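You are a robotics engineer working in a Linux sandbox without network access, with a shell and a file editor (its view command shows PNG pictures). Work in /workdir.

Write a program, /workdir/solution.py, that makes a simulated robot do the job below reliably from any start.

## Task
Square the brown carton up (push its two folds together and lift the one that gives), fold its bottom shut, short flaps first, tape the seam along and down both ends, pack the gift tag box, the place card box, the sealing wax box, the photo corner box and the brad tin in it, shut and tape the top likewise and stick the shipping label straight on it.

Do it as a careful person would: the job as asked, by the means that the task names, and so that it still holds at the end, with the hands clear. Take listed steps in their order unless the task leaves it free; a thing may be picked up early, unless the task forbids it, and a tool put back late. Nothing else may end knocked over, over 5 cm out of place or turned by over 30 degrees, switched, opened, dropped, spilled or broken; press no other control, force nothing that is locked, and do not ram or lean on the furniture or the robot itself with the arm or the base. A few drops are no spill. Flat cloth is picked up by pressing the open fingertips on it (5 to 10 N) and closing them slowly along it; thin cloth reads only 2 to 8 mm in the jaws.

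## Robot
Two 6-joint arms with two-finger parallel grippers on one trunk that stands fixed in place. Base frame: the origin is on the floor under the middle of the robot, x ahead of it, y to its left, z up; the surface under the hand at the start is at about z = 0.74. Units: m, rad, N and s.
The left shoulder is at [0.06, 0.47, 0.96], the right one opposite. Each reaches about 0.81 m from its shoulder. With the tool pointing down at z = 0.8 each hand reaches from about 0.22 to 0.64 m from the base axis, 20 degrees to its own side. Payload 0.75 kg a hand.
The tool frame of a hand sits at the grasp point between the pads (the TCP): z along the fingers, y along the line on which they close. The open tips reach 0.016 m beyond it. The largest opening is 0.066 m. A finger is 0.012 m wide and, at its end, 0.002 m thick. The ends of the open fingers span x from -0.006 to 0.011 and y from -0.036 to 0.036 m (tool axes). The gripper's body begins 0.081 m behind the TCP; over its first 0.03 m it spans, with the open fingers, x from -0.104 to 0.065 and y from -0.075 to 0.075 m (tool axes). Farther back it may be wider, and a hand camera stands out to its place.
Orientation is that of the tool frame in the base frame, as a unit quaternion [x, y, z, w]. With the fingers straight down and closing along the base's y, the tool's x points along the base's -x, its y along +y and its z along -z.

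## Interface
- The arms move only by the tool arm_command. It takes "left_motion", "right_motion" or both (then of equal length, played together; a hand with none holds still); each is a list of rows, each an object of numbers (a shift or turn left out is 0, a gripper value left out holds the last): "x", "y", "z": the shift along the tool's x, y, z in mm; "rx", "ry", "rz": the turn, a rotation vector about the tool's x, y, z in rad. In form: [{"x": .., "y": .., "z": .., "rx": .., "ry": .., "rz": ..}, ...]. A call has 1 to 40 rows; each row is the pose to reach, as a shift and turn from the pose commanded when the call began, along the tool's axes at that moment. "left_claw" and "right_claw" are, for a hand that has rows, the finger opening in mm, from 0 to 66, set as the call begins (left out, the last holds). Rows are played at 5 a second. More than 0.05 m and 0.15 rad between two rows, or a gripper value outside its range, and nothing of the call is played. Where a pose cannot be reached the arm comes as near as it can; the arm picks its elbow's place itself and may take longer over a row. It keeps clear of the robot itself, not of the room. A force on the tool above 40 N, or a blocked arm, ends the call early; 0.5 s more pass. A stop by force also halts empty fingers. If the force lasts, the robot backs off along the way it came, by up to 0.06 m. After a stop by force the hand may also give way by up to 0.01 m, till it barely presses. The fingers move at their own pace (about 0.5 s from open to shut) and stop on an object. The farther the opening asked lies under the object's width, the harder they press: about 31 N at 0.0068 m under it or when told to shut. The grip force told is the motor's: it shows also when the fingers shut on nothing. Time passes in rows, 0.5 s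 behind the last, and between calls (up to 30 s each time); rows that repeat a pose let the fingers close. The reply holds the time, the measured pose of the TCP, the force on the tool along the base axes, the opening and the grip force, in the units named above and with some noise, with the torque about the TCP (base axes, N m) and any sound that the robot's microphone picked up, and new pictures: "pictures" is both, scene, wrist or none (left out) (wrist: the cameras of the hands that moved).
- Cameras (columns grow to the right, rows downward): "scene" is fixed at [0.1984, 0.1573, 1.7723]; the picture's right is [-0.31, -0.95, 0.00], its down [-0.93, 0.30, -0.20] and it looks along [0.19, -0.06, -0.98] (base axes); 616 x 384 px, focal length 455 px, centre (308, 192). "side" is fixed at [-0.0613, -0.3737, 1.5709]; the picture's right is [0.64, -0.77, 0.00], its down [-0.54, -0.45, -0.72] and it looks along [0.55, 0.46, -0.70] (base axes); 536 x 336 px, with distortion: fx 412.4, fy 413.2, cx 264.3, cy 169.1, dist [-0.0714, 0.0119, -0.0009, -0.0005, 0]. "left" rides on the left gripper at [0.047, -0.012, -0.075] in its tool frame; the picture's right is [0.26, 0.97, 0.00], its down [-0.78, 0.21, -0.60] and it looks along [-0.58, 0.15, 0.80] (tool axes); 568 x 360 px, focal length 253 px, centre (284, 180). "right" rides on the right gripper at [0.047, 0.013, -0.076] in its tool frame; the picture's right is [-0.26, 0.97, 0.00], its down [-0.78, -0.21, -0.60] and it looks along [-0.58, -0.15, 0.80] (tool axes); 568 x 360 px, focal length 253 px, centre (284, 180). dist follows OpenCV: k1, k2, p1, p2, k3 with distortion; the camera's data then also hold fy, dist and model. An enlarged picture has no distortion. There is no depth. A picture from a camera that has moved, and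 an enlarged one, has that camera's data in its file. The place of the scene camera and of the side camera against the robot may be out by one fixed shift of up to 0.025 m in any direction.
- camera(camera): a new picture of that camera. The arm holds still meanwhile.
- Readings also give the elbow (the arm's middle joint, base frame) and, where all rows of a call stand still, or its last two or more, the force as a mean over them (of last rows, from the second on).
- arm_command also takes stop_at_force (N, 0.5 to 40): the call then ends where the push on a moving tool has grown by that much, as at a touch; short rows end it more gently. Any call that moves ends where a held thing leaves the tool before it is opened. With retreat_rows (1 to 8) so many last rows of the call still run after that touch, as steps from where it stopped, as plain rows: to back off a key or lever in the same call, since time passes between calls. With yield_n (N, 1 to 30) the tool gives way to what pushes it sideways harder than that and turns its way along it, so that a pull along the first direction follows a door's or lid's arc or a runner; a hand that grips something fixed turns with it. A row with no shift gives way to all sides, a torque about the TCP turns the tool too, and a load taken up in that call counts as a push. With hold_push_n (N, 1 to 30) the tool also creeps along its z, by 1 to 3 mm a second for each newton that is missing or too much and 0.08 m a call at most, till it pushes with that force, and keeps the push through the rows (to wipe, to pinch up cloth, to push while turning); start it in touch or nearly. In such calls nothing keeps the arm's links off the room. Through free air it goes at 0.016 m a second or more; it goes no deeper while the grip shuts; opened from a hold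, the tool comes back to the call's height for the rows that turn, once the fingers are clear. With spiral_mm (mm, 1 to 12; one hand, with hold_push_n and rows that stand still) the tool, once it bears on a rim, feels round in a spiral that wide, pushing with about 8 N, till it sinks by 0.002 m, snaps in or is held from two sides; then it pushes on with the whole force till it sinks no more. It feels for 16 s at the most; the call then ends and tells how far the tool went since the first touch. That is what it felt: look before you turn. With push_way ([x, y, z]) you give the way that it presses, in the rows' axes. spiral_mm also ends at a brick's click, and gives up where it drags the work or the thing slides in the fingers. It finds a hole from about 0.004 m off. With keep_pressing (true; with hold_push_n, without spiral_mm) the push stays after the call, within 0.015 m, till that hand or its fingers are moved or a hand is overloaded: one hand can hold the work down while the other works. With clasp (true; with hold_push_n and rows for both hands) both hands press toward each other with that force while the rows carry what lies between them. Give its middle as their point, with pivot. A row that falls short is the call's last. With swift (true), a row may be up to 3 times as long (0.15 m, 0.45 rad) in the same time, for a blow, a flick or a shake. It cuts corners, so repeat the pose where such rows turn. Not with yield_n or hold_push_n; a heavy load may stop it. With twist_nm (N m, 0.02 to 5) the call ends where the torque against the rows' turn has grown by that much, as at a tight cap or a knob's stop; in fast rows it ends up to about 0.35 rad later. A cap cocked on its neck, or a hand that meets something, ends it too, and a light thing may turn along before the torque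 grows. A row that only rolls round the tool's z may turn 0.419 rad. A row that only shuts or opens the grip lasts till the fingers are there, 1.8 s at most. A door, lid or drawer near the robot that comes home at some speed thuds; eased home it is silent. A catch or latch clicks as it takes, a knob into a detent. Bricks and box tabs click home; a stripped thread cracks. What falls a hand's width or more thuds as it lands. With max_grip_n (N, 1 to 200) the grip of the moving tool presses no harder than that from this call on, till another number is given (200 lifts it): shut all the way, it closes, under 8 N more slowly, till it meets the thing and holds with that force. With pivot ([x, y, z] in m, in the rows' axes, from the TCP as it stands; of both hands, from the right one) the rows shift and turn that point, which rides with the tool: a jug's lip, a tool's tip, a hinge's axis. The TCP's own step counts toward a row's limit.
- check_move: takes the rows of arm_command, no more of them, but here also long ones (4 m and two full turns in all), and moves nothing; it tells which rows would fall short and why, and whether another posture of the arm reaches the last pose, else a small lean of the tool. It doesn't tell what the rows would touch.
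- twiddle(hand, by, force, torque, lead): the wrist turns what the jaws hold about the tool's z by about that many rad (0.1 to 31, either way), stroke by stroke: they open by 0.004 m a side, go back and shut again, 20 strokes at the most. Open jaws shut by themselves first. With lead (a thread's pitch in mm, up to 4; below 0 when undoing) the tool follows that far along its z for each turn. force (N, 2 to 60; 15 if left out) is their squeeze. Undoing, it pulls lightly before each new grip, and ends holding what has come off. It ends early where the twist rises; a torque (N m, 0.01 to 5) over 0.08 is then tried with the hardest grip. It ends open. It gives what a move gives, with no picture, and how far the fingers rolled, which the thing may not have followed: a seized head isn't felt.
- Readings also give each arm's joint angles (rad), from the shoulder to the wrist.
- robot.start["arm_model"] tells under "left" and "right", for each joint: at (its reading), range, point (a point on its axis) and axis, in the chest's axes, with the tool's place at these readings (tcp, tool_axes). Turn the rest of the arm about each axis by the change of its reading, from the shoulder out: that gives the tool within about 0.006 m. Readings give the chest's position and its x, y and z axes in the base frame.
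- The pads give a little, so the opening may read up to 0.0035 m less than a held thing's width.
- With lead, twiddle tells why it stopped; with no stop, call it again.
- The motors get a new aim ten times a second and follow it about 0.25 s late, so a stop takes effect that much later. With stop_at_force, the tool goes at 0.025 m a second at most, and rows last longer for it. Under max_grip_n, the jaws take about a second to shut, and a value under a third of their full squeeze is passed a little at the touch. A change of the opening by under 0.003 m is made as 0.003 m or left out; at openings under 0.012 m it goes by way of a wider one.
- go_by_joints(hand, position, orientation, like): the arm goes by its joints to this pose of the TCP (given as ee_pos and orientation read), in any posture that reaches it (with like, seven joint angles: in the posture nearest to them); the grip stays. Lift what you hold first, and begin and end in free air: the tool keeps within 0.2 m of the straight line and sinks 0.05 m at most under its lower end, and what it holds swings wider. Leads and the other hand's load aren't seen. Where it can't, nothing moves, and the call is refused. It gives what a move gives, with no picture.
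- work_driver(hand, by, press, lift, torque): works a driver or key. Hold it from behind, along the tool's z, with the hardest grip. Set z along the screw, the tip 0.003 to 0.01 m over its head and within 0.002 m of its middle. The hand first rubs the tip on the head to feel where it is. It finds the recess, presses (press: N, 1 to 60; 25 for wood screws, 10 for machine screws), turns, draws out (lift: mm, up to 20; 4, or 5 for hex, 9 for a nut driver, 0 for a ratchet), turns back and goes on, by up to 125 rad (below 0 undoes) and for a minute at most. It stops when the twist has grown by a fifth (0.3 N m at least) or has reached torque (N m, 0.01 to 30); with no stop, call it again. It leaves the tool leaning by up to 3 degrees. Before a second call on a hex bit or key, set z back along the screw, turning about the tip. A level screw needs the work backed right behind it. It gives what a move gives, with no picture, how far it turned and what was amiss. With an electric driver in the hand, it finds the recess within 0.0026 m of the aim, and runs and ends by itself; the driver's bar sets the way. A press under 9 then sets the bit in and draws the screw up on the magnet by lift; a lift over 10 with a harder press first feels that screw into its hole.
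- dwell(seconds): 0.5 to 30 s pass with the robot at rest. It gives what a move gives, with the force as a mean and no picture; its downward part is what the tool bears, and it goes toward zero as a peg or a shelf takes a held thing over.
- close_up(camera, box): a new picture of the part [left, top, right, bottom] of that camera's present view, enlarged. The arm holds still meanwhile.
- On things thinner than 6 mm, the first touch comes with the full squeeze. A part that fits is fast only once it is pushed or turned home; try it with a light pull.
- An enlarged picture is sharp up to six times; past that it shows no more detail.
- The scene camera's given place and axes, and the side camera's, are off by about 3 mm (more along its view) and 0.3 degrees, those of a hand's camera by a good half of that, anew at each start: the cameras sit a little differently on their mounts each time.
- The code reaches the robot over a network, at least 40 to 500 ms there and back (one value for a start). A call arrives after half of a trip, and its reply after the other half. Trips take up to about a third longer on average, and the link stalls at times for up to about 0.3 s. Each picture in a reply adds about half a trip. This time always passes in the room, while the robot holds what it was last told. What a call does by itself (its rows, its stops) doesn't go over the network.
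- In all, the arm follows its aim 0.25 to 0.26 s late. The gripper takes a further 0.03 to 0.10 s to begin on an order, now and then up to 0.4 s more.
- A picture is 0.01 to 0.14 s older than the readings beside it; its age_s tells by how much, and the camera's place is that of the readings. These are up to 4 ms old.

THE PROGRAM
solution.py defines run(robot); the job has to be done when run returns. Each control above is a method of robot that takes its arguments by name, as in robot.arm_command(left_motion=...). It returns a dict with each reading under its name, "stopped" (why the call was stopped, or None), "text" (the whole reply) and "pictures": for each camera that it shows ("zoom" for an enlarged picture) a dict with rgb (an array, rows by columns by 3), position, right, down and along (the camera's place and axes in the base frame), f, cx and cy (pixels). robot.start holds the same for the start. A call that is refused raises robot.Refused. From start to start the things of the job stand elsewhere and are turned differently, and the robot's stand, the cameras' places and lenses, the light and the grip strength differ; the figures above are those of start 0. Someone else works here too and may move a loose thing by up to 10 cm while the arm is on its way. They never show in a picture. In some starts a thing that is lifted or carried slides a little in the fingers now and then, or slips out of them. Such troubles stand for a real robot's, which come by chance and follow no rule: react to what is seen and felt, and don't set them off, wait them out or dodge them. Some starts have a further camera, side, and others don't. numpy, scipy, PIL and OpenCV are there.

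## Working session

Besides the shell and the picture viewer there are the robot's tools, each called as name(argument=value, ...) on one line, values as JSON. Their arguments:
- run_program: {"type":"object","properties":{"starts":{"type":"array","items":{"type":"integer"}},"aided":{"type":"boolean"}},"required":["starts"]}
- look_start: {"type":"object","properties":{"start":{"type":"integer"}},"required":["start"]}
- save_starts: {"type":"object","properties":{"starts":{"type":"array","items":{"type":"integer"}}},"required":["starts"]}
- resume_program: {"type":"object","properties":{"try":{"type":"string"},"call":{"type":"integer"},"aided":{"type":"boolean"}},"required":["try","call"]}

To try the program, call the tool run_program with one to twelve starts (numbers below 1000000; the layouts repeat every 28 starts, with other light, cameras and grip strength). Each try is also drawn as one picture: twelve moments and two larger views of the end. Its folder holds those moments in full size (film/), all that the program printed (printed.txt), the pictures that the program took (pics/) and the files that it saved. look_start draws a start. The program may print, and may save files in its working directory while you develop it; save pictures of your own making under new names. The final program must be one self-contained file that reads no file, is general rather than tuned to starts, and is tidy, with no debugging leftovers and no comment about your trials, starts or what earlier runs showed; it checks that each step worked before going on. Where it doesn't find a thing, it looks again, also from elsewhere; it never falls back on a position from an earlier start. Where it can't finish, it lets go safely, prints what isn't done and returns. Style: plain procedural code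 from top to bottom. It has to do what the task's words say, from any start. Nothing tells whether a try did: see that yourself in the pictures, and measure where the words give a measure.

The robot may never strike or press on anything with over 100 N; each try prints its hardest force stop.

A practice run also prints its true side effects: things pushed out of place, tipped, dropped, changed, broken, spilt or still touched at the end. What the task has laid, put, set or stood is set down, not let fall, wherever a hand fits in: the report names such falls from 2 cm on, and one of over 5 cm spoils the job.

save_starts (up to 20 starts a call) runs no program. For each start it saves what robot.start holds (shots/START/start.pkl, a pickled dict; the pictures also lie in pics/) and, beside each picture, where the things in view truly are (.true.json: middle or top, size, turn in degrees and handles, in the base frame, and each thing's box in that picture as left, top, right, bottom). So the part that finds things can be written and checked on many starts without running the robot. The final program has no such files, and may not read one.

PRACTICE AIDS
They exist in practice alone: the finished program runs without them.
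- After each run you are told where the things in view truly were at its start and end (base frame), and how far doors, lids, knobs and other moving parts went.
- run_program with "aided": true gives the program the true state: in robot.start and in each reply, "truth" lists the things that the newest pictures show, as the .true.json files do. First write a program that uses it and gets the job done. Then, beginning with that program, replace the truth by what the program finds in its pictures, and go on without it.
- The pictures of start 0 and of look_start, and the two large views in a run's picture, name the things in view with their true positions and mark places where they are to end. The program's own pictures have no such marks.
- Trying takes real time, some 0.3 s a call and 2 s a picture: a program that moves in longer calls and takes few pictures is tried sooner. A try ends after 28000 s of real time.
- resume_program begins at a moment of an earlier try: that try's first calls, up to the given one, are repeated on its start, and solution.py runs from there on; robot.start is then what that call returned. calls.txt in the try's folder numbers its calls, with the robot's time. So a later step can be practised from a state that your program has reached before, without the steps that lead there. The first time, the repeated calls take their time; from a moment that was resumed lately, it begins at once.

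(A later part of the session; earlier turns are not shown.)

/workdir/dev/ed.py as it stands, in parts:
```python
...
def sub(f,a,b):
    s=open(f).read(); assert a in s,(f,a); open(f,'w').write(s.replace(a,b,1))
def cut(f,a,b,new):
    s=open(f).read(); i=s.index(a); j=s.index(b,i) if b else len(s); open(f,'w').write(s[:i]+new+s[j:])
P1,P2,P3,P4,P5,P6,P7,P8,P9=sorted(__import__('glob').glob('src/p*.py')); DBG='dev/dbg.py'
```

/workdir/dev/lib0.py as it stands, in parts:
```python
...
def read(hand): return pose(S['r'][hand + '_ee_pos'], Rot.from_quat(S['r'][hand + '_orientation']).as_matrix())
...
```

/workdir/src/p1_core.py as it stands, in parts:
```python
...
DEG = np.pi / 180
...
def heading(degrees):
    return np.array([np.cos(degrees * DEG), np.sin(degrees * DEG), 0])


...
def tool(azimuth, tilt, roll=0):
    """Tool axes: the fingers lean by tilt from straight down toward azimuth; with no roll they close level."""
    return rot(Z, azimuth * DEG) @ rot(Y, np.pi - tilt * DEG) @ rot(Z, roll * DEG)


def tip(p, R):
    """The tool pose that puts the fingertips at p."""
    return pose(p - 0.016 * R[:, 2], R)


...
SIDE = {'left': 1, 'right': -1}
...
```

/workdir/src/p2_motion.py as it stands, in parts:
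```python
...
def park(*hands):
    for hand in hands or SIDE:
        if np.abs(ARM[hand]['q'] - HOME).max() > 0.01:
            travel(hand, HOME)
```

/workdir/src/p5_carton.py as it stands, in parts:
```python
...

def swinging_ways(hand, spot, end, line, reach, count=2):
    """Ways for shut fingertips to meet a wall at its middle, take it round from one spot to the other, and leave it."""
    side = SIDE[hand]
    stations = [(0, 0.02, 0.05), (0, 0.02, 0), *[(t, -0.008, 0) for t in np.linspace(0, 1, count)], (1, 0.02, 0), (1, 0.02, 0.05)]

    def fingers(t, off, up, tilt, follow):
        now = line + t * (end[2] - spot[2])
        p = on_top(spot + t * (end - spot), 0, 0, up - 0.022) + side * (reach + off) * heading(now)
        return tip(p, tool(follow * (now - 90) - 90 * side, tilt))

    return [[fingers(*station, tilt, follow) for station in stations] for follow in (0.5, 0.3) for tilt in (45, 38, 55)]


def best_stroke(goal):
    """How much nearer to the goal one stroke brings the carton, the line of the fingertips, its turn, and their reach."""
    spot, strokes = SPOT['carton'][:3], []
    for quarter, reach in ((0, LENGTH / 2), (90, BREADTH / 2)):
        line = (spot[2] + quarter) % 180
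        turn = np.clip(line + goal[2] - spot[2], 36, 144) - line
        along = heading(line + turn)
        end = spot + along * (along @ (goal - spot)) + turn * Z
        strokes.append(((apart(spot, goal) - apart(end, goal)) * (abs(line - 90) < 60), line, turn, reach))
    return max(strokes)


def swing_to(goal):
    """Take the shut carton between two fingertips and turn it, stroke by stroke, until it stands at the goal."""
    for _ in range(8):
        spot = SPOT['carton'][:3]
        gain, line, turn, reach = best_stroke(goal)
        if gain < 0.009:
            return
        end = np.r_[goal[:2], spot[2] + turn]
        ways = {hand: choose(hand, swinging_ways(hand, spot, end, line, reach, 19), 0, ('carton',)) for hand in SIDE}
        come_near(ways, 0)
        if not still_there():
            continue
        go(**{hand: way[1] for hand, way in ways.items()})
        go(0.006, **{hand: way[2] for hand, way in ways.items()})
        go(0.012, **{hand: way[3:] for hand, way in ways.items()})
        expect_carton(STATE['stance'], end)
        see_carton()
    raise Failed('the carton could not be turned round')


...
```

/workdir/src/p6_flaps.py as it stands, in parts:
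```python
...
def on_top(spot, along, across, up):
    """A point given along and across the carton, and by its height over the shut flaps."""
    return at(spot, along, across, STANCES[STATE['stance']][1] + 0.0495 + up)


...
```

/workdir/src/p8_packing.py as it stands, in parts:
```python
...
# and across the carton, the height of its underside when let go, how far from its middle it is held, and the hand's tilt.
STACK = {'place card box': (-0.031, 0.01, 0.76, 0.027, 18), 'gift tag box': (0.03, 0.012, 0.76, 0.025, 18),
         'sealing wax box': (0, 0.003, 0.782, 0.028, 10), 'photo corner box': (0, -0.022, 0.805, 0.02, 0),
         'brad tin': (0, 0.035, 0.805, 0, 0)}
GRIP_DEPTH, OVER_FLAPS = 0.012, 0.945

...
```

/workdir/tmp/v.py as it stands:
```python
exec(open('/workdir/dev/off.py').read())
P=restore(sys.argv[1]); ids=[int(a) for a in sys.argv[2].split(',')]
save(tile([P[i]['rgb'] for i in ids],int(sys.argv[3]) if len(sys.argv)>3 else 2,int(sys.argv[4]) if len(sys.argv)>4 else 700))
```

View /workdir/tmp/a.png

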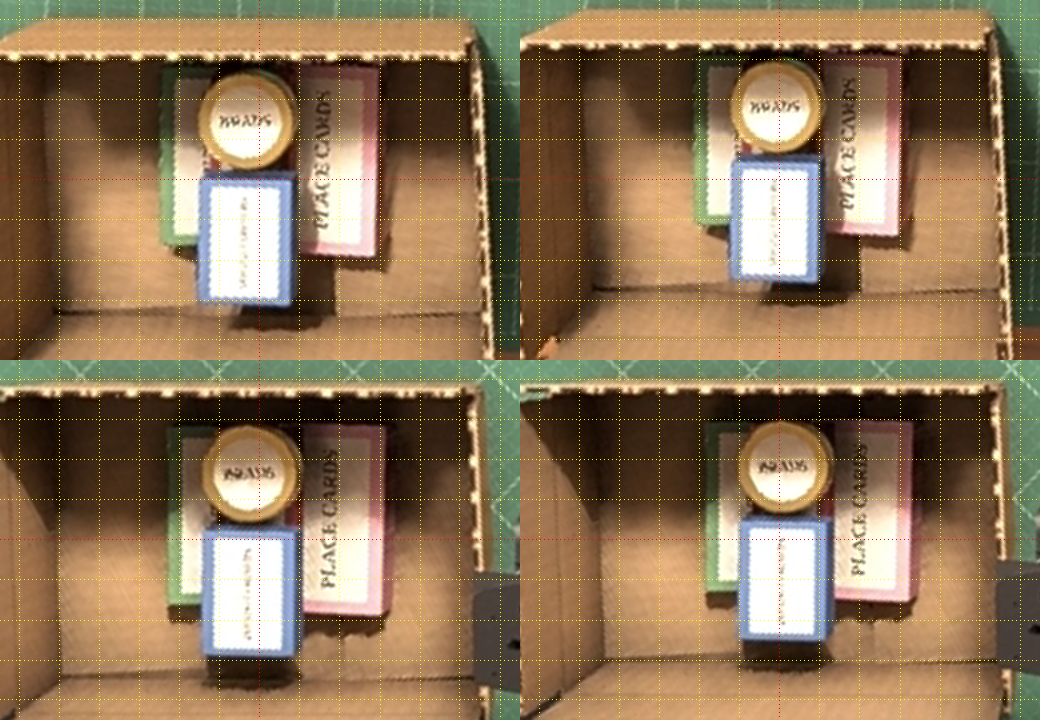

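```bash
cd /workdir; ./lg 108 "MARK pack" 150 | head -40; awk '$1>620 && $1<700' runs/108_start17/moves.txt | cut -c1-110 | head -50
```

```text
 639 MARK pack call 389 real 177
 639 place card box scene 32 [568 291] 4.8 m0.41
 639 place card box scene 33 [568 291] 5.0 m0.53
 645 carton 34 upright [398   1] 89.8 [ 93   2   1 -22   0] m0.69 d [0 0] {'lw': 88, 'fb': 90, 'rb': 91}
 660 carton 35 upright [399  71] 92.3 [91 -1  0 -4  4] m0.86 d [ 3 -2] 
 663 place card box left 36 [573 291] 5.0 m0.44
 670 carton 37 upright [399  71] 92.3 [93 -2 -2 -4  0] m0.85 d [0 0] {'bb': 90, 'rb': 91}
 684 gift tag box scene 38 [564 380] -0.8 m0.71
 684 gift tag box scene 39 [565 381] -1.2 m0.77
 695 carton 41 upright [399  70] 92.3 [92 -2 -1 -4  3] m0.75 d [ 0 -1] {'bb': 90, 'rb': 91}
 710 sealing wax box scene 42 [430 375] 5.0 m0.60
 710 sealing wax box scene 43 [430 376] 5.2 m0.71
 714 sealing wax box left 44 [429 376] 4.2 m0.49
 719 carton 45 upright [399  71] 92.3 [92  2 -1 -4  3] m0.63 d [0 1] {'rb': 90}
 731 photo corner box scene 46 [457 287] -1.8 m0.58
 731 photo corner box scene 47 [458 287] -1.0 m0.65
 735 photo corner box left 48 [456 287] -1.2 m0.71
 743 carton 49 upright [399  71] 92.6 [92 -1 -1 -4  0] m0.63 d [0 1] {'fb': 90, 'bb': 90, 'rb': 90}
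 761 brad tin left 52 [377 284] 24.0 m0.25
 767 carton 53 upright [399  71] 92.6 [92 -1  0 -4  0] m0.57 d [0 0] {'fb': 90, 'bb': 90, 'rb': 90}
 779 carton 54 upright [399  70] 92.1 [92 -1 -1 -3  4] m0.60 d [ 0 -1] 
 779 MARK fold_shut2 call 483 real 240
 790 carton 55 upright [399  70] 92.6 [92 -2 -1 -4  4] m0.57 d [0 0] {'lw': 88, 'fb': 90, 'rb': 90}
 804 carton 56 upright [409  12] 134.3 [92  7  0 -2  0] m0.57 d [-1  3] 
 813 carton 57 upright [409  11] 134.3 [91  5  0 -1  0] m0.56 d [ 0 -1] {'lb': 90, 'lw': 87, 'rb': 90}
 824 STOP arm_command stopped in row 1 (left hand): the held thing left the tool; the commanded p l [350 101 811] F[ 3 -4  0] r [510 -35 818] F[8 6 2]
 825 STOP go_by_joints stopped (left hand): the held thing left the tool; the commanded pose is no l [349 102 811] F[ 2 -1  2] r [510 -35 818] F[0 2 1
 829 SHORT right hand out of reach, approached as far as the arm can: row 1 (row 1: the arm can't take that pose from thi
 840 carton 58 upright [411   8] 134.3 [90 -5 90 -1 90] m0.68 d [ 2 -2] 
 846 carton 59 upright [411  10] 133.8 [92 -4 90 -2 90] m0.68 d [0 2] {'lw': 88, 'fb': 90, 'bb': 90, 'lt': 82, 'rt': 94}
 852 STOP arm_command stopped in row 17 (right hand): the force on the tool passed its limit at 4 l [472  55 891] F[-3  2  0] r [374  -2 874] F[-2  2 
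 853 FAILED fold_shut2 stopped in row 17 (right hand): the force on the tool passed its limit at 40 N ( ['fold_shut:1454', 'fold_long_flaps:1439', 'go
 624.9 382 l [432 108 896] err [ 7.6 10.4 -2.6] push [0. 0. 0.] F [-8. 13.  4.] w46.2
 624.9 382 r [ 432 -103  896] err [ 3.1 -8.2 -3.6] push [0. 0. 0.] F [-12. -14.   4.] w45.9
 628.5 383 l [432 141 820] err [-2.7 -0.7  1.1] push [0. 0. 0.] F [ 8. -4. -9.] w45.9
 628.5 383 r [ 432 -136  820] err [-1.9  0.3  1.4] push [0. 0. 0.] F [  8.   4. -10.] w45.6
 630.1 384 l [432 156 950] err [-1.8  0.2 -2.3] push [0. 0. 0.] F [ 8. -3. -6.] w45.9
 630.1 384 r [ 432 -151  950] err [-0.7 -0.4 -1. ] push [0. 0. 0.] F [ 6.  1. -5.] w45.6
 645.0 393 l [324  22 956] err [-0.4 -2.4  0.4] push [0. 0. 0.] F [-5.  8.  0.] w40.0
 646.9 395 l [324  22 886] err [-2.1 -0.7  1.5] push [0. 0. 0.] F [ 2. -0.  4.] w40.0
 647.8 396 l [324  22 886] err [ 4.2 -0.6 -0.5] push [0. 0. 0.] F [-7.  5.  3.] w40.0
 648.5 397 l [324  22 886] err [-2.8  0.4 -0.2] push [0. 0. 0.] F [ 8. -8. -4.] w40.0
 649.3 398 l [324  22 886] err [-0.6  1.  -1.8] push [0. 0. 0.] F [-7.  7.  2.] w40.0
 650.5 399 l [324  22 886] err [-0.6  0.8 -1.9] push [0. 0. 0.] F [-7.  8.  1.] w2.5
 652.6 400 l [321  90 886] err [-1.5  0.  -0.9] push [0. 0. 0.] F [ 8. -8. -5.] w2.5
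 653.4 401 l [321  90 886] err [0.4 0.  0.4] push [0. 0. 0.] F [ 8. -8. -4.] w2.5
 655.6 402 l [321  90 886] err [2.  1.3 0.4] push [0. 0. 0.] F [ 5. -5. -6.] w29.5
 657.0 403 l [321  90 956] err [ 3.3 -0.3  0.5] push [0. 0. 0.] F [-0. -2. -8.] w29.5
 663.3 407 l [595 293 843] err [ 1.  -1.4 -0.1] push [0. 0. 0.] F [-4.  2.  2.] w65.4
 665.2 409 l [595 293 763] err [-1.  -1.8  0.2] push [0. 0. 0.] F [ 1. -1.  4.] w65.4
 666.0 410 l [595 293 763] err [-0.7  0.7 -1.1] push [0. 0. 0.] F [-14.   6.   2.] w65.4
 667.4 411 l [595 293 763] err [-0.1  0.2 -0.5] push [0. 0. 0.] F [-8.  2.  4.] w53.6
 670.0 412 l [595 293 963] err [ 1.6  1.7 -0.9] push [0. 0. 0.] F [ 2. -2. -8.] w53.6
 675.5 415 l [437  42 778] err [-1.5  0.1 -0.2] push [0. 0. 0.] F [ 0. -2.  3.] w53.6
 676.2 416 l [437  42 778] err [ 0.8  1.2 -1.7] push [0. 0. 0.] F [-10.  13.   2.] w53.6
 677.0 417 l [437  42 778] err [ 0.9 -0.7  0.3] push [0. 0. 0.] F [ 10. -15.  -6.] w53.6
 678.4 418 l [437  42 778] err [ 0.9 -0.8  2.3] push [0. 0. 0.] F [  7. -12.  -5.] w63.5
 681.4 419 l [436  73 963] err [1.3 0.2 2.7] push [0. 0. 0.] F [ 0. -1. -5.] w63.5
 688.8 424 l [590 380 841] err [ 1.2 -0.2  0.3] push [0. 0. 0.] F [-12.   4.   2.] w63.5
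 690.7 426 l [590 380 761] err [ 0.3 -1.2 -0.4] push [0. 0. 0.] F [2. 1. 4.] w63.5
 692.1 427 l [590 380 761] err [-0.1 -1.1 -1.5] push [0. 0. 0.] F [0. 2. 6.] w50.5
 694.6 428 l [590 380 961] err [-1.2 -2.3  1.3] push [0. 0. 0.] F [ 1. -0. -7.] w50.5
```

```bash
cd /workdir
python3 - <<'E'
exec(open('/workdir/dev/ed.py').read())
cut(P8, "STACK = {", "GRIP_DEPTH, OVER", """STACK = {'gift tag box': (-0.023, 0.012, 0.758, 0.025, 18), 'sealing wax box': (0.031, 0.009, 0.76, 0.028, 18),
         'place card box': (-0.003, 0.005, 0.783, 0.027, 10), 'photo corner box': (-0.002, -0.022, 0.811, 0.02, 0),
         'brad tin': (-0.002, 0.035, 0.811, 0, 0)}
""")
cut(P5, "def swinging_ways", "def best_stroke", '''def swinging_ways(hand, spot, end, line, reach, count=2):
    """Ways for shut fingertips to push a wall round from one spot to the other: ahead of its middle at first, at last on it."""
    side, turn = SIDE[hand], end[2] - spot[2]
    stations = [(0, 0.02, 0.05), (0, 0.02, 0), *[(t, 0.003, 0) for t in np.linspace(0, 1, count)],
                (1, -0.004, 0), (1, 0.02, 0), (1, 0.02, 0.05)]

    def fingers(t, off, up, tilt, follow):
        now, lead = line + t * turn, np.clip((1 - t) * turn, -22, 22)
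        p = on_top(spot + t * (end - spot), 0, 0, up - 0.022) + side * (reach + off) / np.cos(lead * DEG) * heading(now + lead)
        return tip(p, tool(follow * (now - 90) - 90 * side, tilt))

    return [[fingers(*station, tilt, follow) for station in stations] for follow in (0.5, 0.3) for tilt in (45, 38, 55)]


''')
sub(P5, """        if gain < 0.009:
            return
""", """        if gain < 0.014:
            return park()
""")
E
cat dev/ed.py; ./mk 108_start17 turn_round
```

```text
import os; os.chdir('/workdir')
def sub(f,a,b):
    s=open(f).read(); assert a in s,(f,a); open(f,'w').write(s.replace(a,b,1))
def cut(f,a,b,new):
    s=open(f).read(); i=s.index(a); j=s.index(b,i) if b else len(s); open(f,'w').write(s[:i]+new+s[j:])
P1,P2,P3,P4,P5,P6,P7,P8,P9=sorted(__import__('glob').glob('src/p*.py')); DBG='dev/dbg.py'
 384 MARK turn_round call 236 real 48
```

resume_program(try="108_start17", call=236, aided=true)

```text
start 17: the program ran to its end; ended at 1466 s after 685 calls; force stops 0; side effects: none; picture: runs/109_start17/film.png
truly, at the start (base frame, m): gift tag box middle [0.566, 0.382, 0.759], turned -91.0 degrees; brown carton inside top [0.451, 0.074, 0.818], turned -121.0 degrees; place card box middle [0.569, 0.292, 0.76], turned -85.0 degrees; sealing wax box middle [0.431, 0.377, 0.757], turned -85.0 degrees; photo corner box middle [0.459, 0.288, 0.758], turned -91.0 degrees; brad tin middle [0.379, 0.285, 0.756], turned -88.0 degrees; shipping label middle [0.474, -0.436, 0.815], turned -90.0 degrees; brown carton back bottom flap middle [0.336, -0.032, 0.751], turned to 0.0 degrees (shut 90.0, open 0.0); brown carton back wall middle [0.41, -0.077, 0.751], turned to 178.0 degrees (shut 90.0, open 0.0);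 brown carton back top flap middle [0.484, -0.121, 0.751], turned to 0.0 degrees (shut 90.0, open 0.0); brown carton front bottom flap middle [0.413, 0.096, 0.742], turned to 0.0 degrees (shut 90.0, open 0.0); brown carton left bottom flap middle [0.434, 0.124, 0.748], turned to 0.0 degrees (shut 90.0, open 0.0); brown carton left wall middle [0.505, 0.082, 0.748], turned to 2.0 degrees (shut 90.0, open 0.0); brown carton front top flap middle [0.561, 0.007, 0.742], turned to 0.0 degrees (shut 90.0, open 0.0); blue tape gun middle [0.52, -0.252, 0.769], turned 15.0 degrees; order tray middle [0.482, 0.334, 0.745], turned -88.0 degrees
truly, at the end (base frame, m): brown carton middle [0.46, 0.079, 0.79], turned -39.0 degrees; gift tag box middle [0.387, 0.022, 0.76], turned 141.0 degrees; place card box middle [0.407, 0.013, 0.787], turned 144.0 degrees; sealing wax box middle [0.428, -0.006, 0.758], turned 142.0 degrees; photo corner box middle [0.429, 0.033, 0.815], turned 145.0 degrees; brad tin middle [0.4, -0.011, 0.812], turned 147.0 degrees; shipping label middle [0.406, 0.002, 0.84], turned -130.0 degrees; label feeder middle [0.5, -0.436, 0.777], turned -90.0 degrees
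truly, parts that move: brown carton back bottom flap turns from 90 (shut) to 0 (open) degrees: 0 at the start, 0 to 90.5 on the way, 90 at the end; brown carton back wall turns from 90 (shut) to 0 (open) degrees: 178 at the start, 92.5 to 178 on the way, 92.5 at the end; brown carton back top flap turns from 90 (shut) to 0 (open) degrees: 0 at the start, -1.3 to 90.4 on the way, 90.4 at the end; brown carton front bottom flap turns from 90 (shut) to 0 (open) degrees: 0 at the start, 0 to 90.4 on the way, 90 at the end; brown carton left bottom flap turns from 90 (shut) to 0 (open) degrees: 0 at the start, 0 to 94.5 on the way, 89.7 at the end; brown carton left wall turns from 90 (shut) to 0 (open) degrees: 2 at the start, 2 to 87.5 on the way, 87.4 at the end; brown carton front top flap turns from 90 (shut) to 0 (open) degrees: 0 at the start, -0.3 to 90.4 on the way, 90.4 at the end; brown carton left top flap turns from 90 (shut) to 0 (open) degrees: -0 at the start, -0 to 162.9 on the way, 93.5 at the end
DONE
```

```bash
cd /workdir; ./lg 109 . 150 | grep -v " scene " | cut -c1-130
```

```text
 384 resumed /workdir/runs/108_start17/marks/00383.7_turn_round.pkl 383.2
 384 MARK turn_round call 236 real 0
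 389 carton 0 inverted [398 -32] 132.6 [86 91 84 90 90] m0.87 d [0 0] {'lb': 94, 'lw': 87, 'bb': 90, 'fb': 90, 'rb': 95}
 401 carton 1 inverted [397 -29] 43.5 [88 90 90 90 90] m0.80 d [-1  2] {'lb': 94, 'lw': 87, 'bb': 90, 'fb': 90, 'rb': 94}
 410 carton 2 inverted [398 -29] 43.8 [88 90 91 90 90] m0.80 d [ 1 -1] {'lb': 94, 'lw': 87, 'bb': 90, 'fb': 90, 'rb': 94}
 418 carton 3 inverted [404 -36] -40.6 [88 90 90 90 90] m0.82 d [ 6 -5] {'lb': 94, 'bb': 90, 'fb': 90, 'rb': 94}
 424 MARK lay_strip2 call 258 real 18
 458 carton 7 inverted [404 -36] 140.4 [87 90 80 90 90] m0.82 d [0 0] {'lb': 94, 'lw': 87, 'bb': 90, 'fb': 90, 'rb': 94}
 469 grip 8 F20 seat [-0.9  0.   0.2  1.5] w22.0 roller [-158    1   -4] true [-0.3 -0.1 -0.5  3.7] [-158   -3   -4]
 476 watch F20 seat [-0.9  0.   0.2  1.5] w22.0 roller [-123    1  -35] true [-0.5 -0.6  1.3  3.8] [-123   -3  -37]
 484 grip 11 F20 seat [ 0.9 -0.  -1.3  2.5] w22.0 roller [-112   -9   38] true [ 0.2 -0.   1.   3.2] [-112   -8   36]
 495 grip 13 F20 seat [ 0.9 -0.  -0.   2.5] w22.0 roller [-68  -2  62] true [0.  0.  1.4 3.7] [-68  -1  61]
 528 carton 17 inverted [405 -36] 139.4 [86 89 79 86 90] m0.80 d [1 1] 
 532 taped right 19 1.00
 535 MARK stand_upright call 325 real 89
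 541 carton 20 inverted [405 -36] 140.4 [86 88 78 92 90] m0.81 d [1 0] {'lb': 94, 'lw': 87, 'bb': 90, 'fb': 90, 'rb': 94}
 550 carton 21 inverted [357  -3] 117.0 [88 90 90 90 90] m0.67 d [-43  -6] {'lb': 94, 'lw': 87, 'bb': 90, 'fb': 90, 'rb': 94}
 550 carton 22 inverted [357  -3] 116.5 [88 90 90 89 90] m0.67 d [0 0] {'lb': 94, 'lw': 87, 'bb': 90, 'fb': 90, 'rb': 94}
 556 carton 23 inverted [357  -3] 117.0 [88 91 75 91 90] m0.67 d [0 0] {'lb': 94, 'lw': 87, 'bb': 90, 'fb': 90, 'rb': 94}
 564 carton 24 inverted [356   0] 92.0 [ 90 105  67  59  93] m0.74 d [-44  -3] {'lb': 94, 'lw': 87, 'bb': 90, 'fb': 90, 'rb': 94}
 564 carton 25 inverted [356   0] 92.0 [ 90 104  67  59  90] m0.74 d [0 0] {'lb': 94, 'lw': 87, 'bb': 90, 'fb': 90, 'rb': 94}
 580 carton 26 inverted [355   0] 92.5 [ 89 104  84  59  89] m0.74 d [0 0] {'lb': 94, 'lw': 87, 'bb': 90, 'fb': 90, 'rb': 94}
 605 carton 27 lying [424   4] 91.2 [ 91 -14  -3   0   1] m0.82 d [4 1] 
 616 carton 28 lying [424   4] 91.0 [ 91 -11  -2   0   0] m0.83 d [-1  0] {'lb': 93, 'lw': 87, 'bb': 90, 'rb': 93}
 641 carton 29 upright [404   1] 89.2 [92  1  0 -4  0] m0.80 d [ 4 -1] 
 641 MARK pack call 386 real 136
 647 carton 32 upright [404   1] 89.2 [ 92   1   0 -14   0] m0.72 d [0 0] {'lb': 92, 'lw': 87, 'bb': 90, 'fb': 90, 'rb': 91}
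 662 carton 33 upright [399  71] 92.3 [91 -2  0 -4  4] m0.86 d [ 3 -2] 
 672 carton 35 upright [399  72] 92.3 [91 -1  0 -4  0] m0.86 d [0 1] {'rb': 91}
 689 sealing wax box left 38 [429 376] 4.0 m0.53
 696 carton 39 upright [399  72] 92.1 [91 -1  0 -4  0] m0.73 d [0 0] {'bb': 90, 'rb': 91}
 716 place card box left 42 [575 293] -0.2 m0.40
 722 place card box left 45 [578 294] -1.0 m0.38
 728 place card box left 48 [575 293] 2.5 m0.40
 734 carton 49 upright [400  71] 91.8 [92 -2  0 -4  0] m0.67 d [ 1 -2] {'bb': 90, 'rb': 90}
 750 photo corner box left 52 [456 287] -1.0 m0.72
 756 carton 53 upright [400  70] 92.1 [92  1 -1 -4  0] m0.64 d [0 0] {'bb': 90, 'fb': 90, 'rb': 90}
 771 brad tin left 56 [378 284] -16.0 m0.24
 780 carton 57 upright [400  71] 92.1 [92  0  0 -4  0] m0.59 d [0 0] {'bb': 90, 'fb': 90, 'rb': 90}
 793 carton 58 upright [400  71] 92.1 [92  0  0 -4  0] m0.61 d [0 0] 
 793 MARK fold_shut2 call 495 real 208
 804 carton 59 upright [399  70] 92.3 [92  1  0 -4  0] m0.59 d [0 0] {'lw': 87, 'fb': 90, 'rb': 90}
 821 carton 60 upright [410  16] 134.3 [92  6  0 -2  1] m0.60 d [-1  3] 
 830 carton 61 upright [411  15] 134.3 [91  5  0 -2  0] m0.59 d [ 0 -1] {'lb': 90, 'lw': 87, 'rb': 90}
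 841 STOP arm_command stopped in row 2 (left hand): the held thing left the tool; the commanded p l [350 104 816] F[ 3 -5 -1] r [5
 842 STOP go_by_joints stopped (right hand): the held thing left the tool; the commanded pose is n l [349 103 816] F[ 1 -1  1] r [
 856 carton 62 upright [410  12] 134.3 [90 -5 90  0 90] m0.67 d [-1 -4] 
 862 carton 63 upright [410  13] 133.8 [91 -4 90 -1 90] m0.68 d [1 2] {'lw': 88, 'bb': 90, 'fb': 90, 'lt': 94, 'rt': 93}
 877 carton 64 upright [410  13] 133.3 [90 44 90 47 90] m0.81 d [0 0] 
 877 MARK lay_strip3 call 542 real 253
 885 tape gun right 67 [ 560 -245] 6.0 m0.72
 910 carton 68 upright [411  14] 133.3 [92 45 90 46 90] m0.81 d [1 1] {'bb': 90, 'lt': 94, 'bt': 45, 'rb': 90, 'rt': 92, 'ft': 44}
 920 grip 69 F20 seat [1.7 0.  0.4 0.9] w22.0 roller [-158   -7   -5] true [2.  0.2 0.8 2.9] [-157  -10   -4]
 927 watch F20 seat [1.7 0.  0.4 0.9] w22.3 roller [-124    2  -36] true [ 0.9 -2.3  0.8  3.2] [-126    2  -43]
 935 grip 72 F20 seat [ 5.2 -0.  -1.4  2.4] w22.0 roller [-115   -9   36] true [ 4.1 -0.  -0.2  3.2] [-115   -6   35]
 946 grip 74 F20 seat [13.7  0.  15.1  5.5] w21.7 roller [-67 -24  41] true [13.   0.8 14.1  5.3] [-64 -21  43]
 977 carton 78 upright [411  13] 133.0 [91 90 90 90 90] m0.93 d [ 0 -1] 
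 981 taped right 80 1.00
 991 tape gun right 83 [ 560 -246] 6.0 m0.73
1014 carton 84 upright [411  13] 133.0 [91 90 90 90 90] m0.93 d [0 0] {'bb': 90, 'lt': 94, 'bt': 90, 'rb': 90, 'rt': 93, 'ft': 90}
1025 grip 85 F20 seat [-1.1  0.   1.8  1.4] w22.0 roller [-157    2   -6] true [-1.  -0.1  2.5  3.4] [-157    0   -6]
1031 watch F20 seat [-1.1  0.   1.8  1.4] w22.3 roller [-123    3  -36] true [-1.1 -1.6  1.8  3.2] [-125    1  -41]
1039 grip 88 F20 seat [ 1.6 -0.   0.9  1.8] w22.0 roller [-112  -10   36] true [1.1 0.1 2.1 3.7] [-111  -10   35]
1049 grip 90 F20 seat [ 9.8  0.  19.3  3.7] w21.7 roller [-66 -27  41] true [ 8.4  1.5 17.2  4.3] [-62 -23  44]
1081 carton 94 upright [409  13] 134.0 [90 90 90 90 90] m0.93 d [-2 -1] 
1085 taped right 96 1.00
1095 tape gun right 99 [ 558 -246] 5.8 m0.77
1117 carton 100 upright [410  14] 133.0 [92 90 90 90 90] m0.93 d [1 1] {'bb': 90, 'lt': 94, 'bt': 90, 'rb': 90, 'rt': 93, 'ft': 90
1128 grip 101 F19 seat [0.8 0.  0.6 1.2] w22.0 roller [-158   -4   -8] true [1.5 0.4 0.6 3.5] [-157   -8   -6]
1134 watch F20 seat [0.8 0.  0.6 1.2] w22.3 roller [-124    2  -35] true [-0.  -2.7  1.4  3.2] [-127    3  -44]
1142 grip 104 F19 seat [ 4.  -0.   1.2  1.5] w22.0 roller [-111  -11   35] true [3.5 0.1 1.9 3. ] [-111  -11   34]
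1153 grip 106 F20 seat [ 6.3  0.  -0.9  1.5] w22.0 roller [-67  -5  60] true [ 5.5  1.5 -0.   2.9] [-63  -4  60]
1184 carton 110 upright [410  13] 133.0 [91 90 90 90 90] m0.93 d [0 0] 
1188 taped right 112 1.00
1191 MARK turn_round2 call 737 real 446
1200 carton 113 upright [411  14] 133.3 [91 90 90 90 90] m0.94 d [1 0] {'lb': 90, 'lw': 88, 'lt': 94, 'bt': 90, 'rb': 90, 'rt': 93
1210 carton 114 upright [417   8] 47.0 [92 90 90 90 80] m0.91 d [ 6 -4] {'lb': 90, 'lw': 88, 'lt': 94, 'bt': 90, 'rb': 90, 'rt': 9
1218 carton 115 upright [418   8] 47.5 [92 90 90 90 90] m0.90 d [0 0] {'lw': 88, 'bb': 90, 'fb': 90, 'lt': 94, 'bt': 90, 'rt': 92,
1226 carton 116 upright [437   0] -32.2 [92 90 90 90 90] m0.94 d [ 26 -13] {'lb': 90, 'lw': 88, 'bb': 90, 'fb': 90, 'lt': 94, 'bt'
1234 carton 117 upright [437  -1] -32.2 [92 90 90 90 90] m0.94 d [-1 -1] {'lb': 90, 'lw': 88, 'lt': 94, 'bt': 90, 'rb': 90, 'rt': 
1242 carton 118 upright [418  16] -37.2 [91 90 90 90 90] m0.90 d [7 4] {'lb': 90, 'lw': 88, 'lt': 94, 'bt': 90, 'rb': 90, 'rt': 92
1249 carton 119 upright [417  17] -37.2 [91 90 90 90 90] m0.91 d [-1  1] {'lw': 88, 'bb': 90, 'fb': 90, 'lt': 94, 'bt': 90, 'rt': 
1257 carton 120 upright [416  13] -39.5 [92 90 90 90 90] m0.90 d [4 0] {'lw': 88, 'bb': 90, 'fb': 90, 'lt': 94, 'bt': 90, 'rt': 92
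1264 MARK lay_strip4 call 775 real 480
1272 tape gun right 123 [ 558 -243] 2.2 m0.69
1297 carton 124 upright [415  12] 140.5 [92 90 90 90 90] m0.91 d [-1 -1] {'lb': 90, 'lw': 88, 'fb': 90, 'lt': 94, 'bt': 90, 'rt': 
1302 REFUSED go_by_joints right it found no way there; nothing moved [ 0.38  0.2   1.44  1.57 -0.45 -1.52] [ 0.37  0.34  0.    1.4
1309 grip 125 F20 seat [ 2.   0.  -0.2  1.5] w22.0 roller [-158   -5   -4] true [ 2.1 -0.2  0.4  3.2] [-157   -7   -5]
1317 watch F20 seat [ 2.   0.  -0.2  1.5] w22.0 roller [-125    0  -34] true [ 2.  -1.6 -0.6  2.9] [-127   -1  -39]
1325 grip 128 F20 seat [ 5.3 -0.  -0.8  1.8] w22.0 roller [-113  -12   39] true [ 4.2 -0.1  0.1  3.4] [-113   -9   38]
1335 heard: snap
1335 grip 130 F20 seat [ 5.  -0.  -1.2  1.4] w22.0 roller [-69   0  63] true [ 4.2  0.2 -0.5  3. ] [-68   1  63]
1367 carton 134 upright [415  13] 140.5 [92 90 90 90 90] m0.90 d [1 1] 
1372 taped right 136 1.00
1374 MARK stick_label call 844 real 546
1389 carton 143 upright [415  12] 140.5 [92 90 90 90 90] m0.90 d [-1 -1] 
1465 carton 147 upright [412  15] 140.8 [92 90 90 90 90] m0.52 d [-3  3] 
1465 MARK end call 920 real 590
1465 DONE
```

View /workdir/runs/109_start17/film.png

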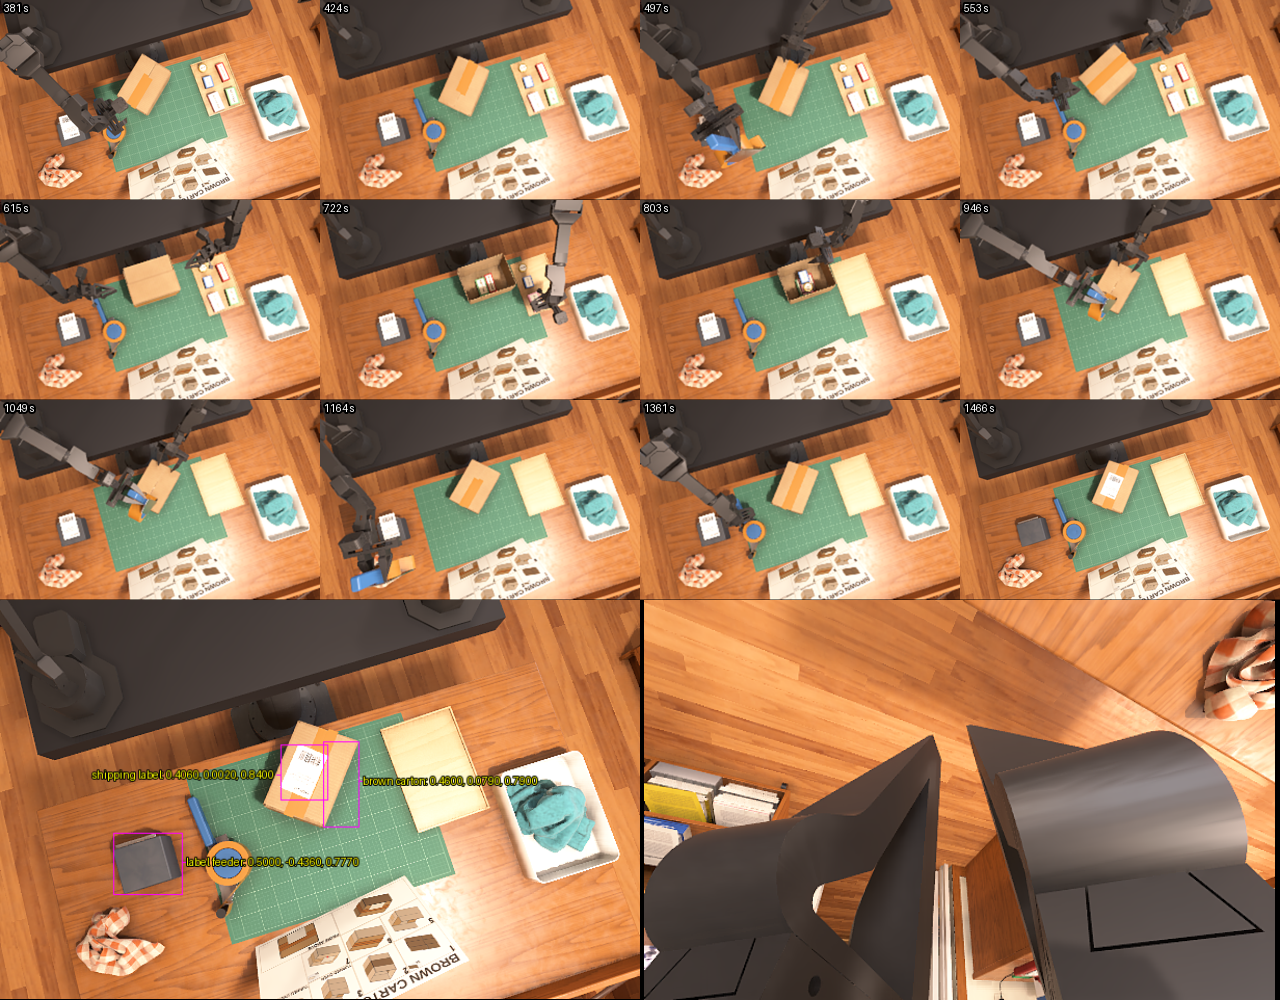

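```bash
cd /workdir; python3 tmp/v.py 109_start17 73,75,79,80,89,91,95,96,105,107,111,112 4 390; grep "taped" runs/109_start17/log.txt; awk '$1>918 && $1<948' runs/109_start17/moves.txt | cut -c1-120
```

```text
 528 taped scene 18 1.00
 532 taped right 19 1.00
 977 taped scene 79 0.15
 981 taped right 80 1.00
1081 taped scene 95 0.38
1085 taped right 96 1.00
1184 taped scene 111 1.00
1188 taped right 112 1.00
1367 taped scene 135 1.00
1372 taped right 136 1.00
 920.4 568 r [ 654 -209  894] err [2.2 0.5 5.8] push [0. 0. 0.] F [-12.  -2.   2.] w22.0
 922.7 571 r [ 642 -194  867] err [1.5 1.3 6.5] push [0. 0. 0.] F [ 12.   3. -15.] w22.0
 923.6 572 r [ 642 -194  867] err [ 0.4  0.  -2.2] push [0. 0. 0.] F [ 1. -1. -1.] w22.0
 924.4 573 r [ 642 -194  867] err [ 0.4 -0.7 -1.1] push [0. 0. 0.] F [ 11.   2. -16.] w22.0
 925.5 574 r [ 636 -188  868] err [-3.1  0.9 -3.4] push [-2.  2.  0.] F [ 15.   1. -14.] w22.0
 926.3 575 r [ 636 -188  868] err [-3.   0.8 -2.5] push [-3.  3.  0.] F [ 10.  -1. -14.] w22.0
 927.0 576 r [ 636 -188  868] err [-4.4  3.9 -1.3] push [-3.  4.  0.] F [ 14.  -1. -14.] w22.3
 930.4 578 r [ 638 -190  928] err [-10.4  12.6  -3.1] push [-3.  3.  0.] F [ 12.   4. -14.] w22.9
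 935.3 579 r [ 518  -63 1058] err [-0.8 -3.5 -0.3] push [0. 0. 0.] F [  0.  -0. -14.] w22.0
 937.4 582 r [ 517  -65 1033] err [-1.3 -1.2  1. ] push [0. 0. 0.] F [ 2. -1.  1.] w22.0
 941.8 583 r [ 414   45 1033] err [ 21.4 -20.1 -29.7] push [-0. -0. -6.] F [  3. -21.  -1.] w38.7
 945.5 584 r [ 497  -43 1078] err [-2.2 -2.  -2.7] push [0. 0. 0.] F [ 9. 10. -8.] w21.7
```

View /workdir/tmp/a.png

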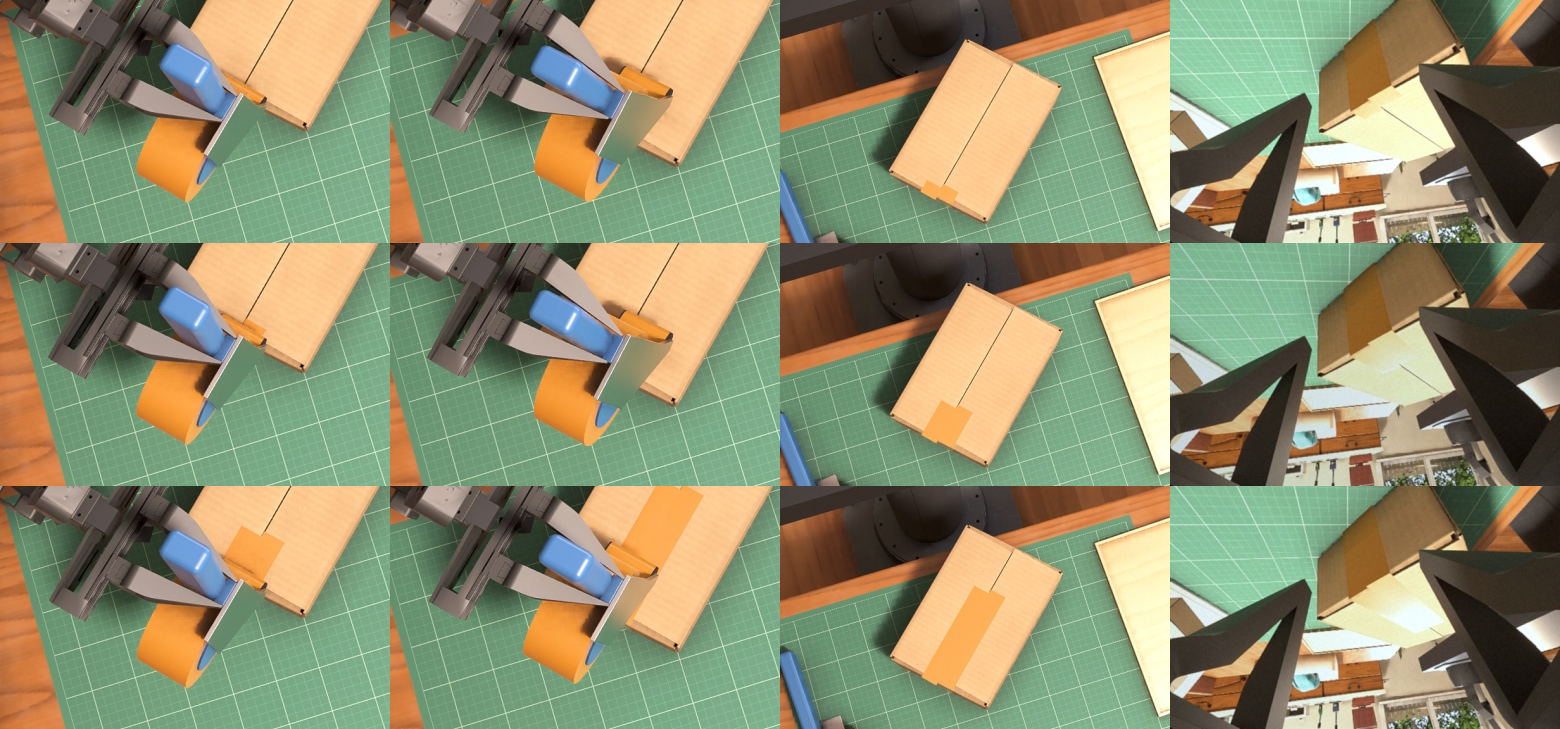

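```bash
cd /workdir; python3 tmp/v.py 109_start17 140,141,142,144,145,146,148,135 4 390; ./lg 109 "MARK stick_label" 130; awk '$1>1374 && $1<1425' runs/109_start17/moves.txt | cut -c1-110
```

```text
1374 MARK stick_label call 844 real 546
1389 carton 143 upright [415  12] 140.5 [92 90 90 90 90] m0.90 d [-1 -1] 
1465 carton 147 upright [412  15] 140.8 [92 90 90 90 90] m0.52 d [-3  3] 
1465 MARK end call 920 real 590
1465 DONE
1379.0 849 r [ 404 -505  915] err [-0.4  0.4 -1.6] push [0. 0. 0.] F [ 0. -1.  3.] w19.5
1380.7 850 r [ 408 -496  815] err [-0.3 -0.8 -2.5] push [0. 0. 0.] F [-6.  4.  5.] w19.5
1381.5 851 r [ 408 -496  815] err [ 0.6  1.1 -0. ] push [0. 0. 0.] F [ 5. -5. -8.] w19.5
1383.4 854 r [ 425 -460  815] err [-0.9  0.4  0.8] push [0. 0. 0.] F [ 6. -5. -9.] w19.5
1384.6 855 r [ 425 -460  815] err [-0.1  1.   4.6] push [0. 0. 0.] F [ 1. -3. -0.] w0.3
1389.4 856 r [ 445 -460 1015] err [-2.   1.6 -1.4] push [0. 0. 0.] F [-2.  1. -7.] w0.0
1396.5 862 r [354  14 920] err [-1.5  0.4 -3. ] push [0. 0. 0.] F [-0.  0.  2.] w0.0
1397.3 863 r [354  14 920] err [ 0.8 -2.4  0.5] push [0. 0. 0.] F [ 3. 10. -5.] w0.0
1398.1 864 r [354  14 920] err [ 0.7  0.8 -1.5] push [0. 0. 0.] F [ -4. -10.   3.] w0.0
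1398.9 865 r [354  14 920] err [ 0.9 -0.2 -1.9] push [0. 0. 0.] F [ 2. 10. -5.] w0.0
1402.3 868 r [354  14 848] err [ 3.1 -1.9  2.4] push [0. 0. 0.] F [0. 3. 3.] w0.0
1406.4 870 l [434  36 903] err [ 0.9 -1.2  0.3] push [0. 0. 0.] F [-8.  8.  1.] w0.0
1407.8 871 l [434  -4 861] err [-0.2 -0.6 -0.6] push [0. 0. 0.] F [-8. 10.  3.] w0.0
1408.8 872 l [434  -4 843] err [-0.9 -1.5  2.8] push [-0. -0. -1.] F [ 2. -1.  8.] w0.0
1409.9 873 l [434  -4 843] err [-0.5 -1.4  2.2] push [-0. -0. -8.] F [ 0. -0. 22.] w0.0
1411.2 875 r [354  14 848] err [ 2.9 -3.6 -1.3] push [0. 0. 0.] F [ 0. -4.  3.] w12.1
1414.0 876 r [309  -8 852] err [ 0.2 -0.1 -0.2] push [0. 0. 0.] F [ 4. 10. -7.] w12.1
1415.1 877 r [300 -12 940] err [ 0.4  0.2 -0.3] push [0. 0. 0.] F [-0. -1. -7.] w12.1
1420.2 880 l [434  -4 863] err [-0.6 -0.2 -1.2] push [0. 0. 0.] F [-0.  0. -6.] w0.0
1421.1 881 l [405   0 861] err [ 1.   0.2 -1.2] push [0. 0. 0.] F [ 10. -11.  -5.] w0.0
1422.1 882 l [405   0 843] err [-0.8  0.4  1.9] push [-0. -0. -1.] F [ 0.  0. 10.] w0.0
1423.3 883 l [405   0 843] err [0.5 0.3 2.6] push [-0. -0. -6.] F [ 1.  1. 19.] w0.0
1424.2 884 l [405   0 863] err [ 0.7 -0.6 -0.7] push [0. 0. 0.] F [-1.  1. -7.] w0.0
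```

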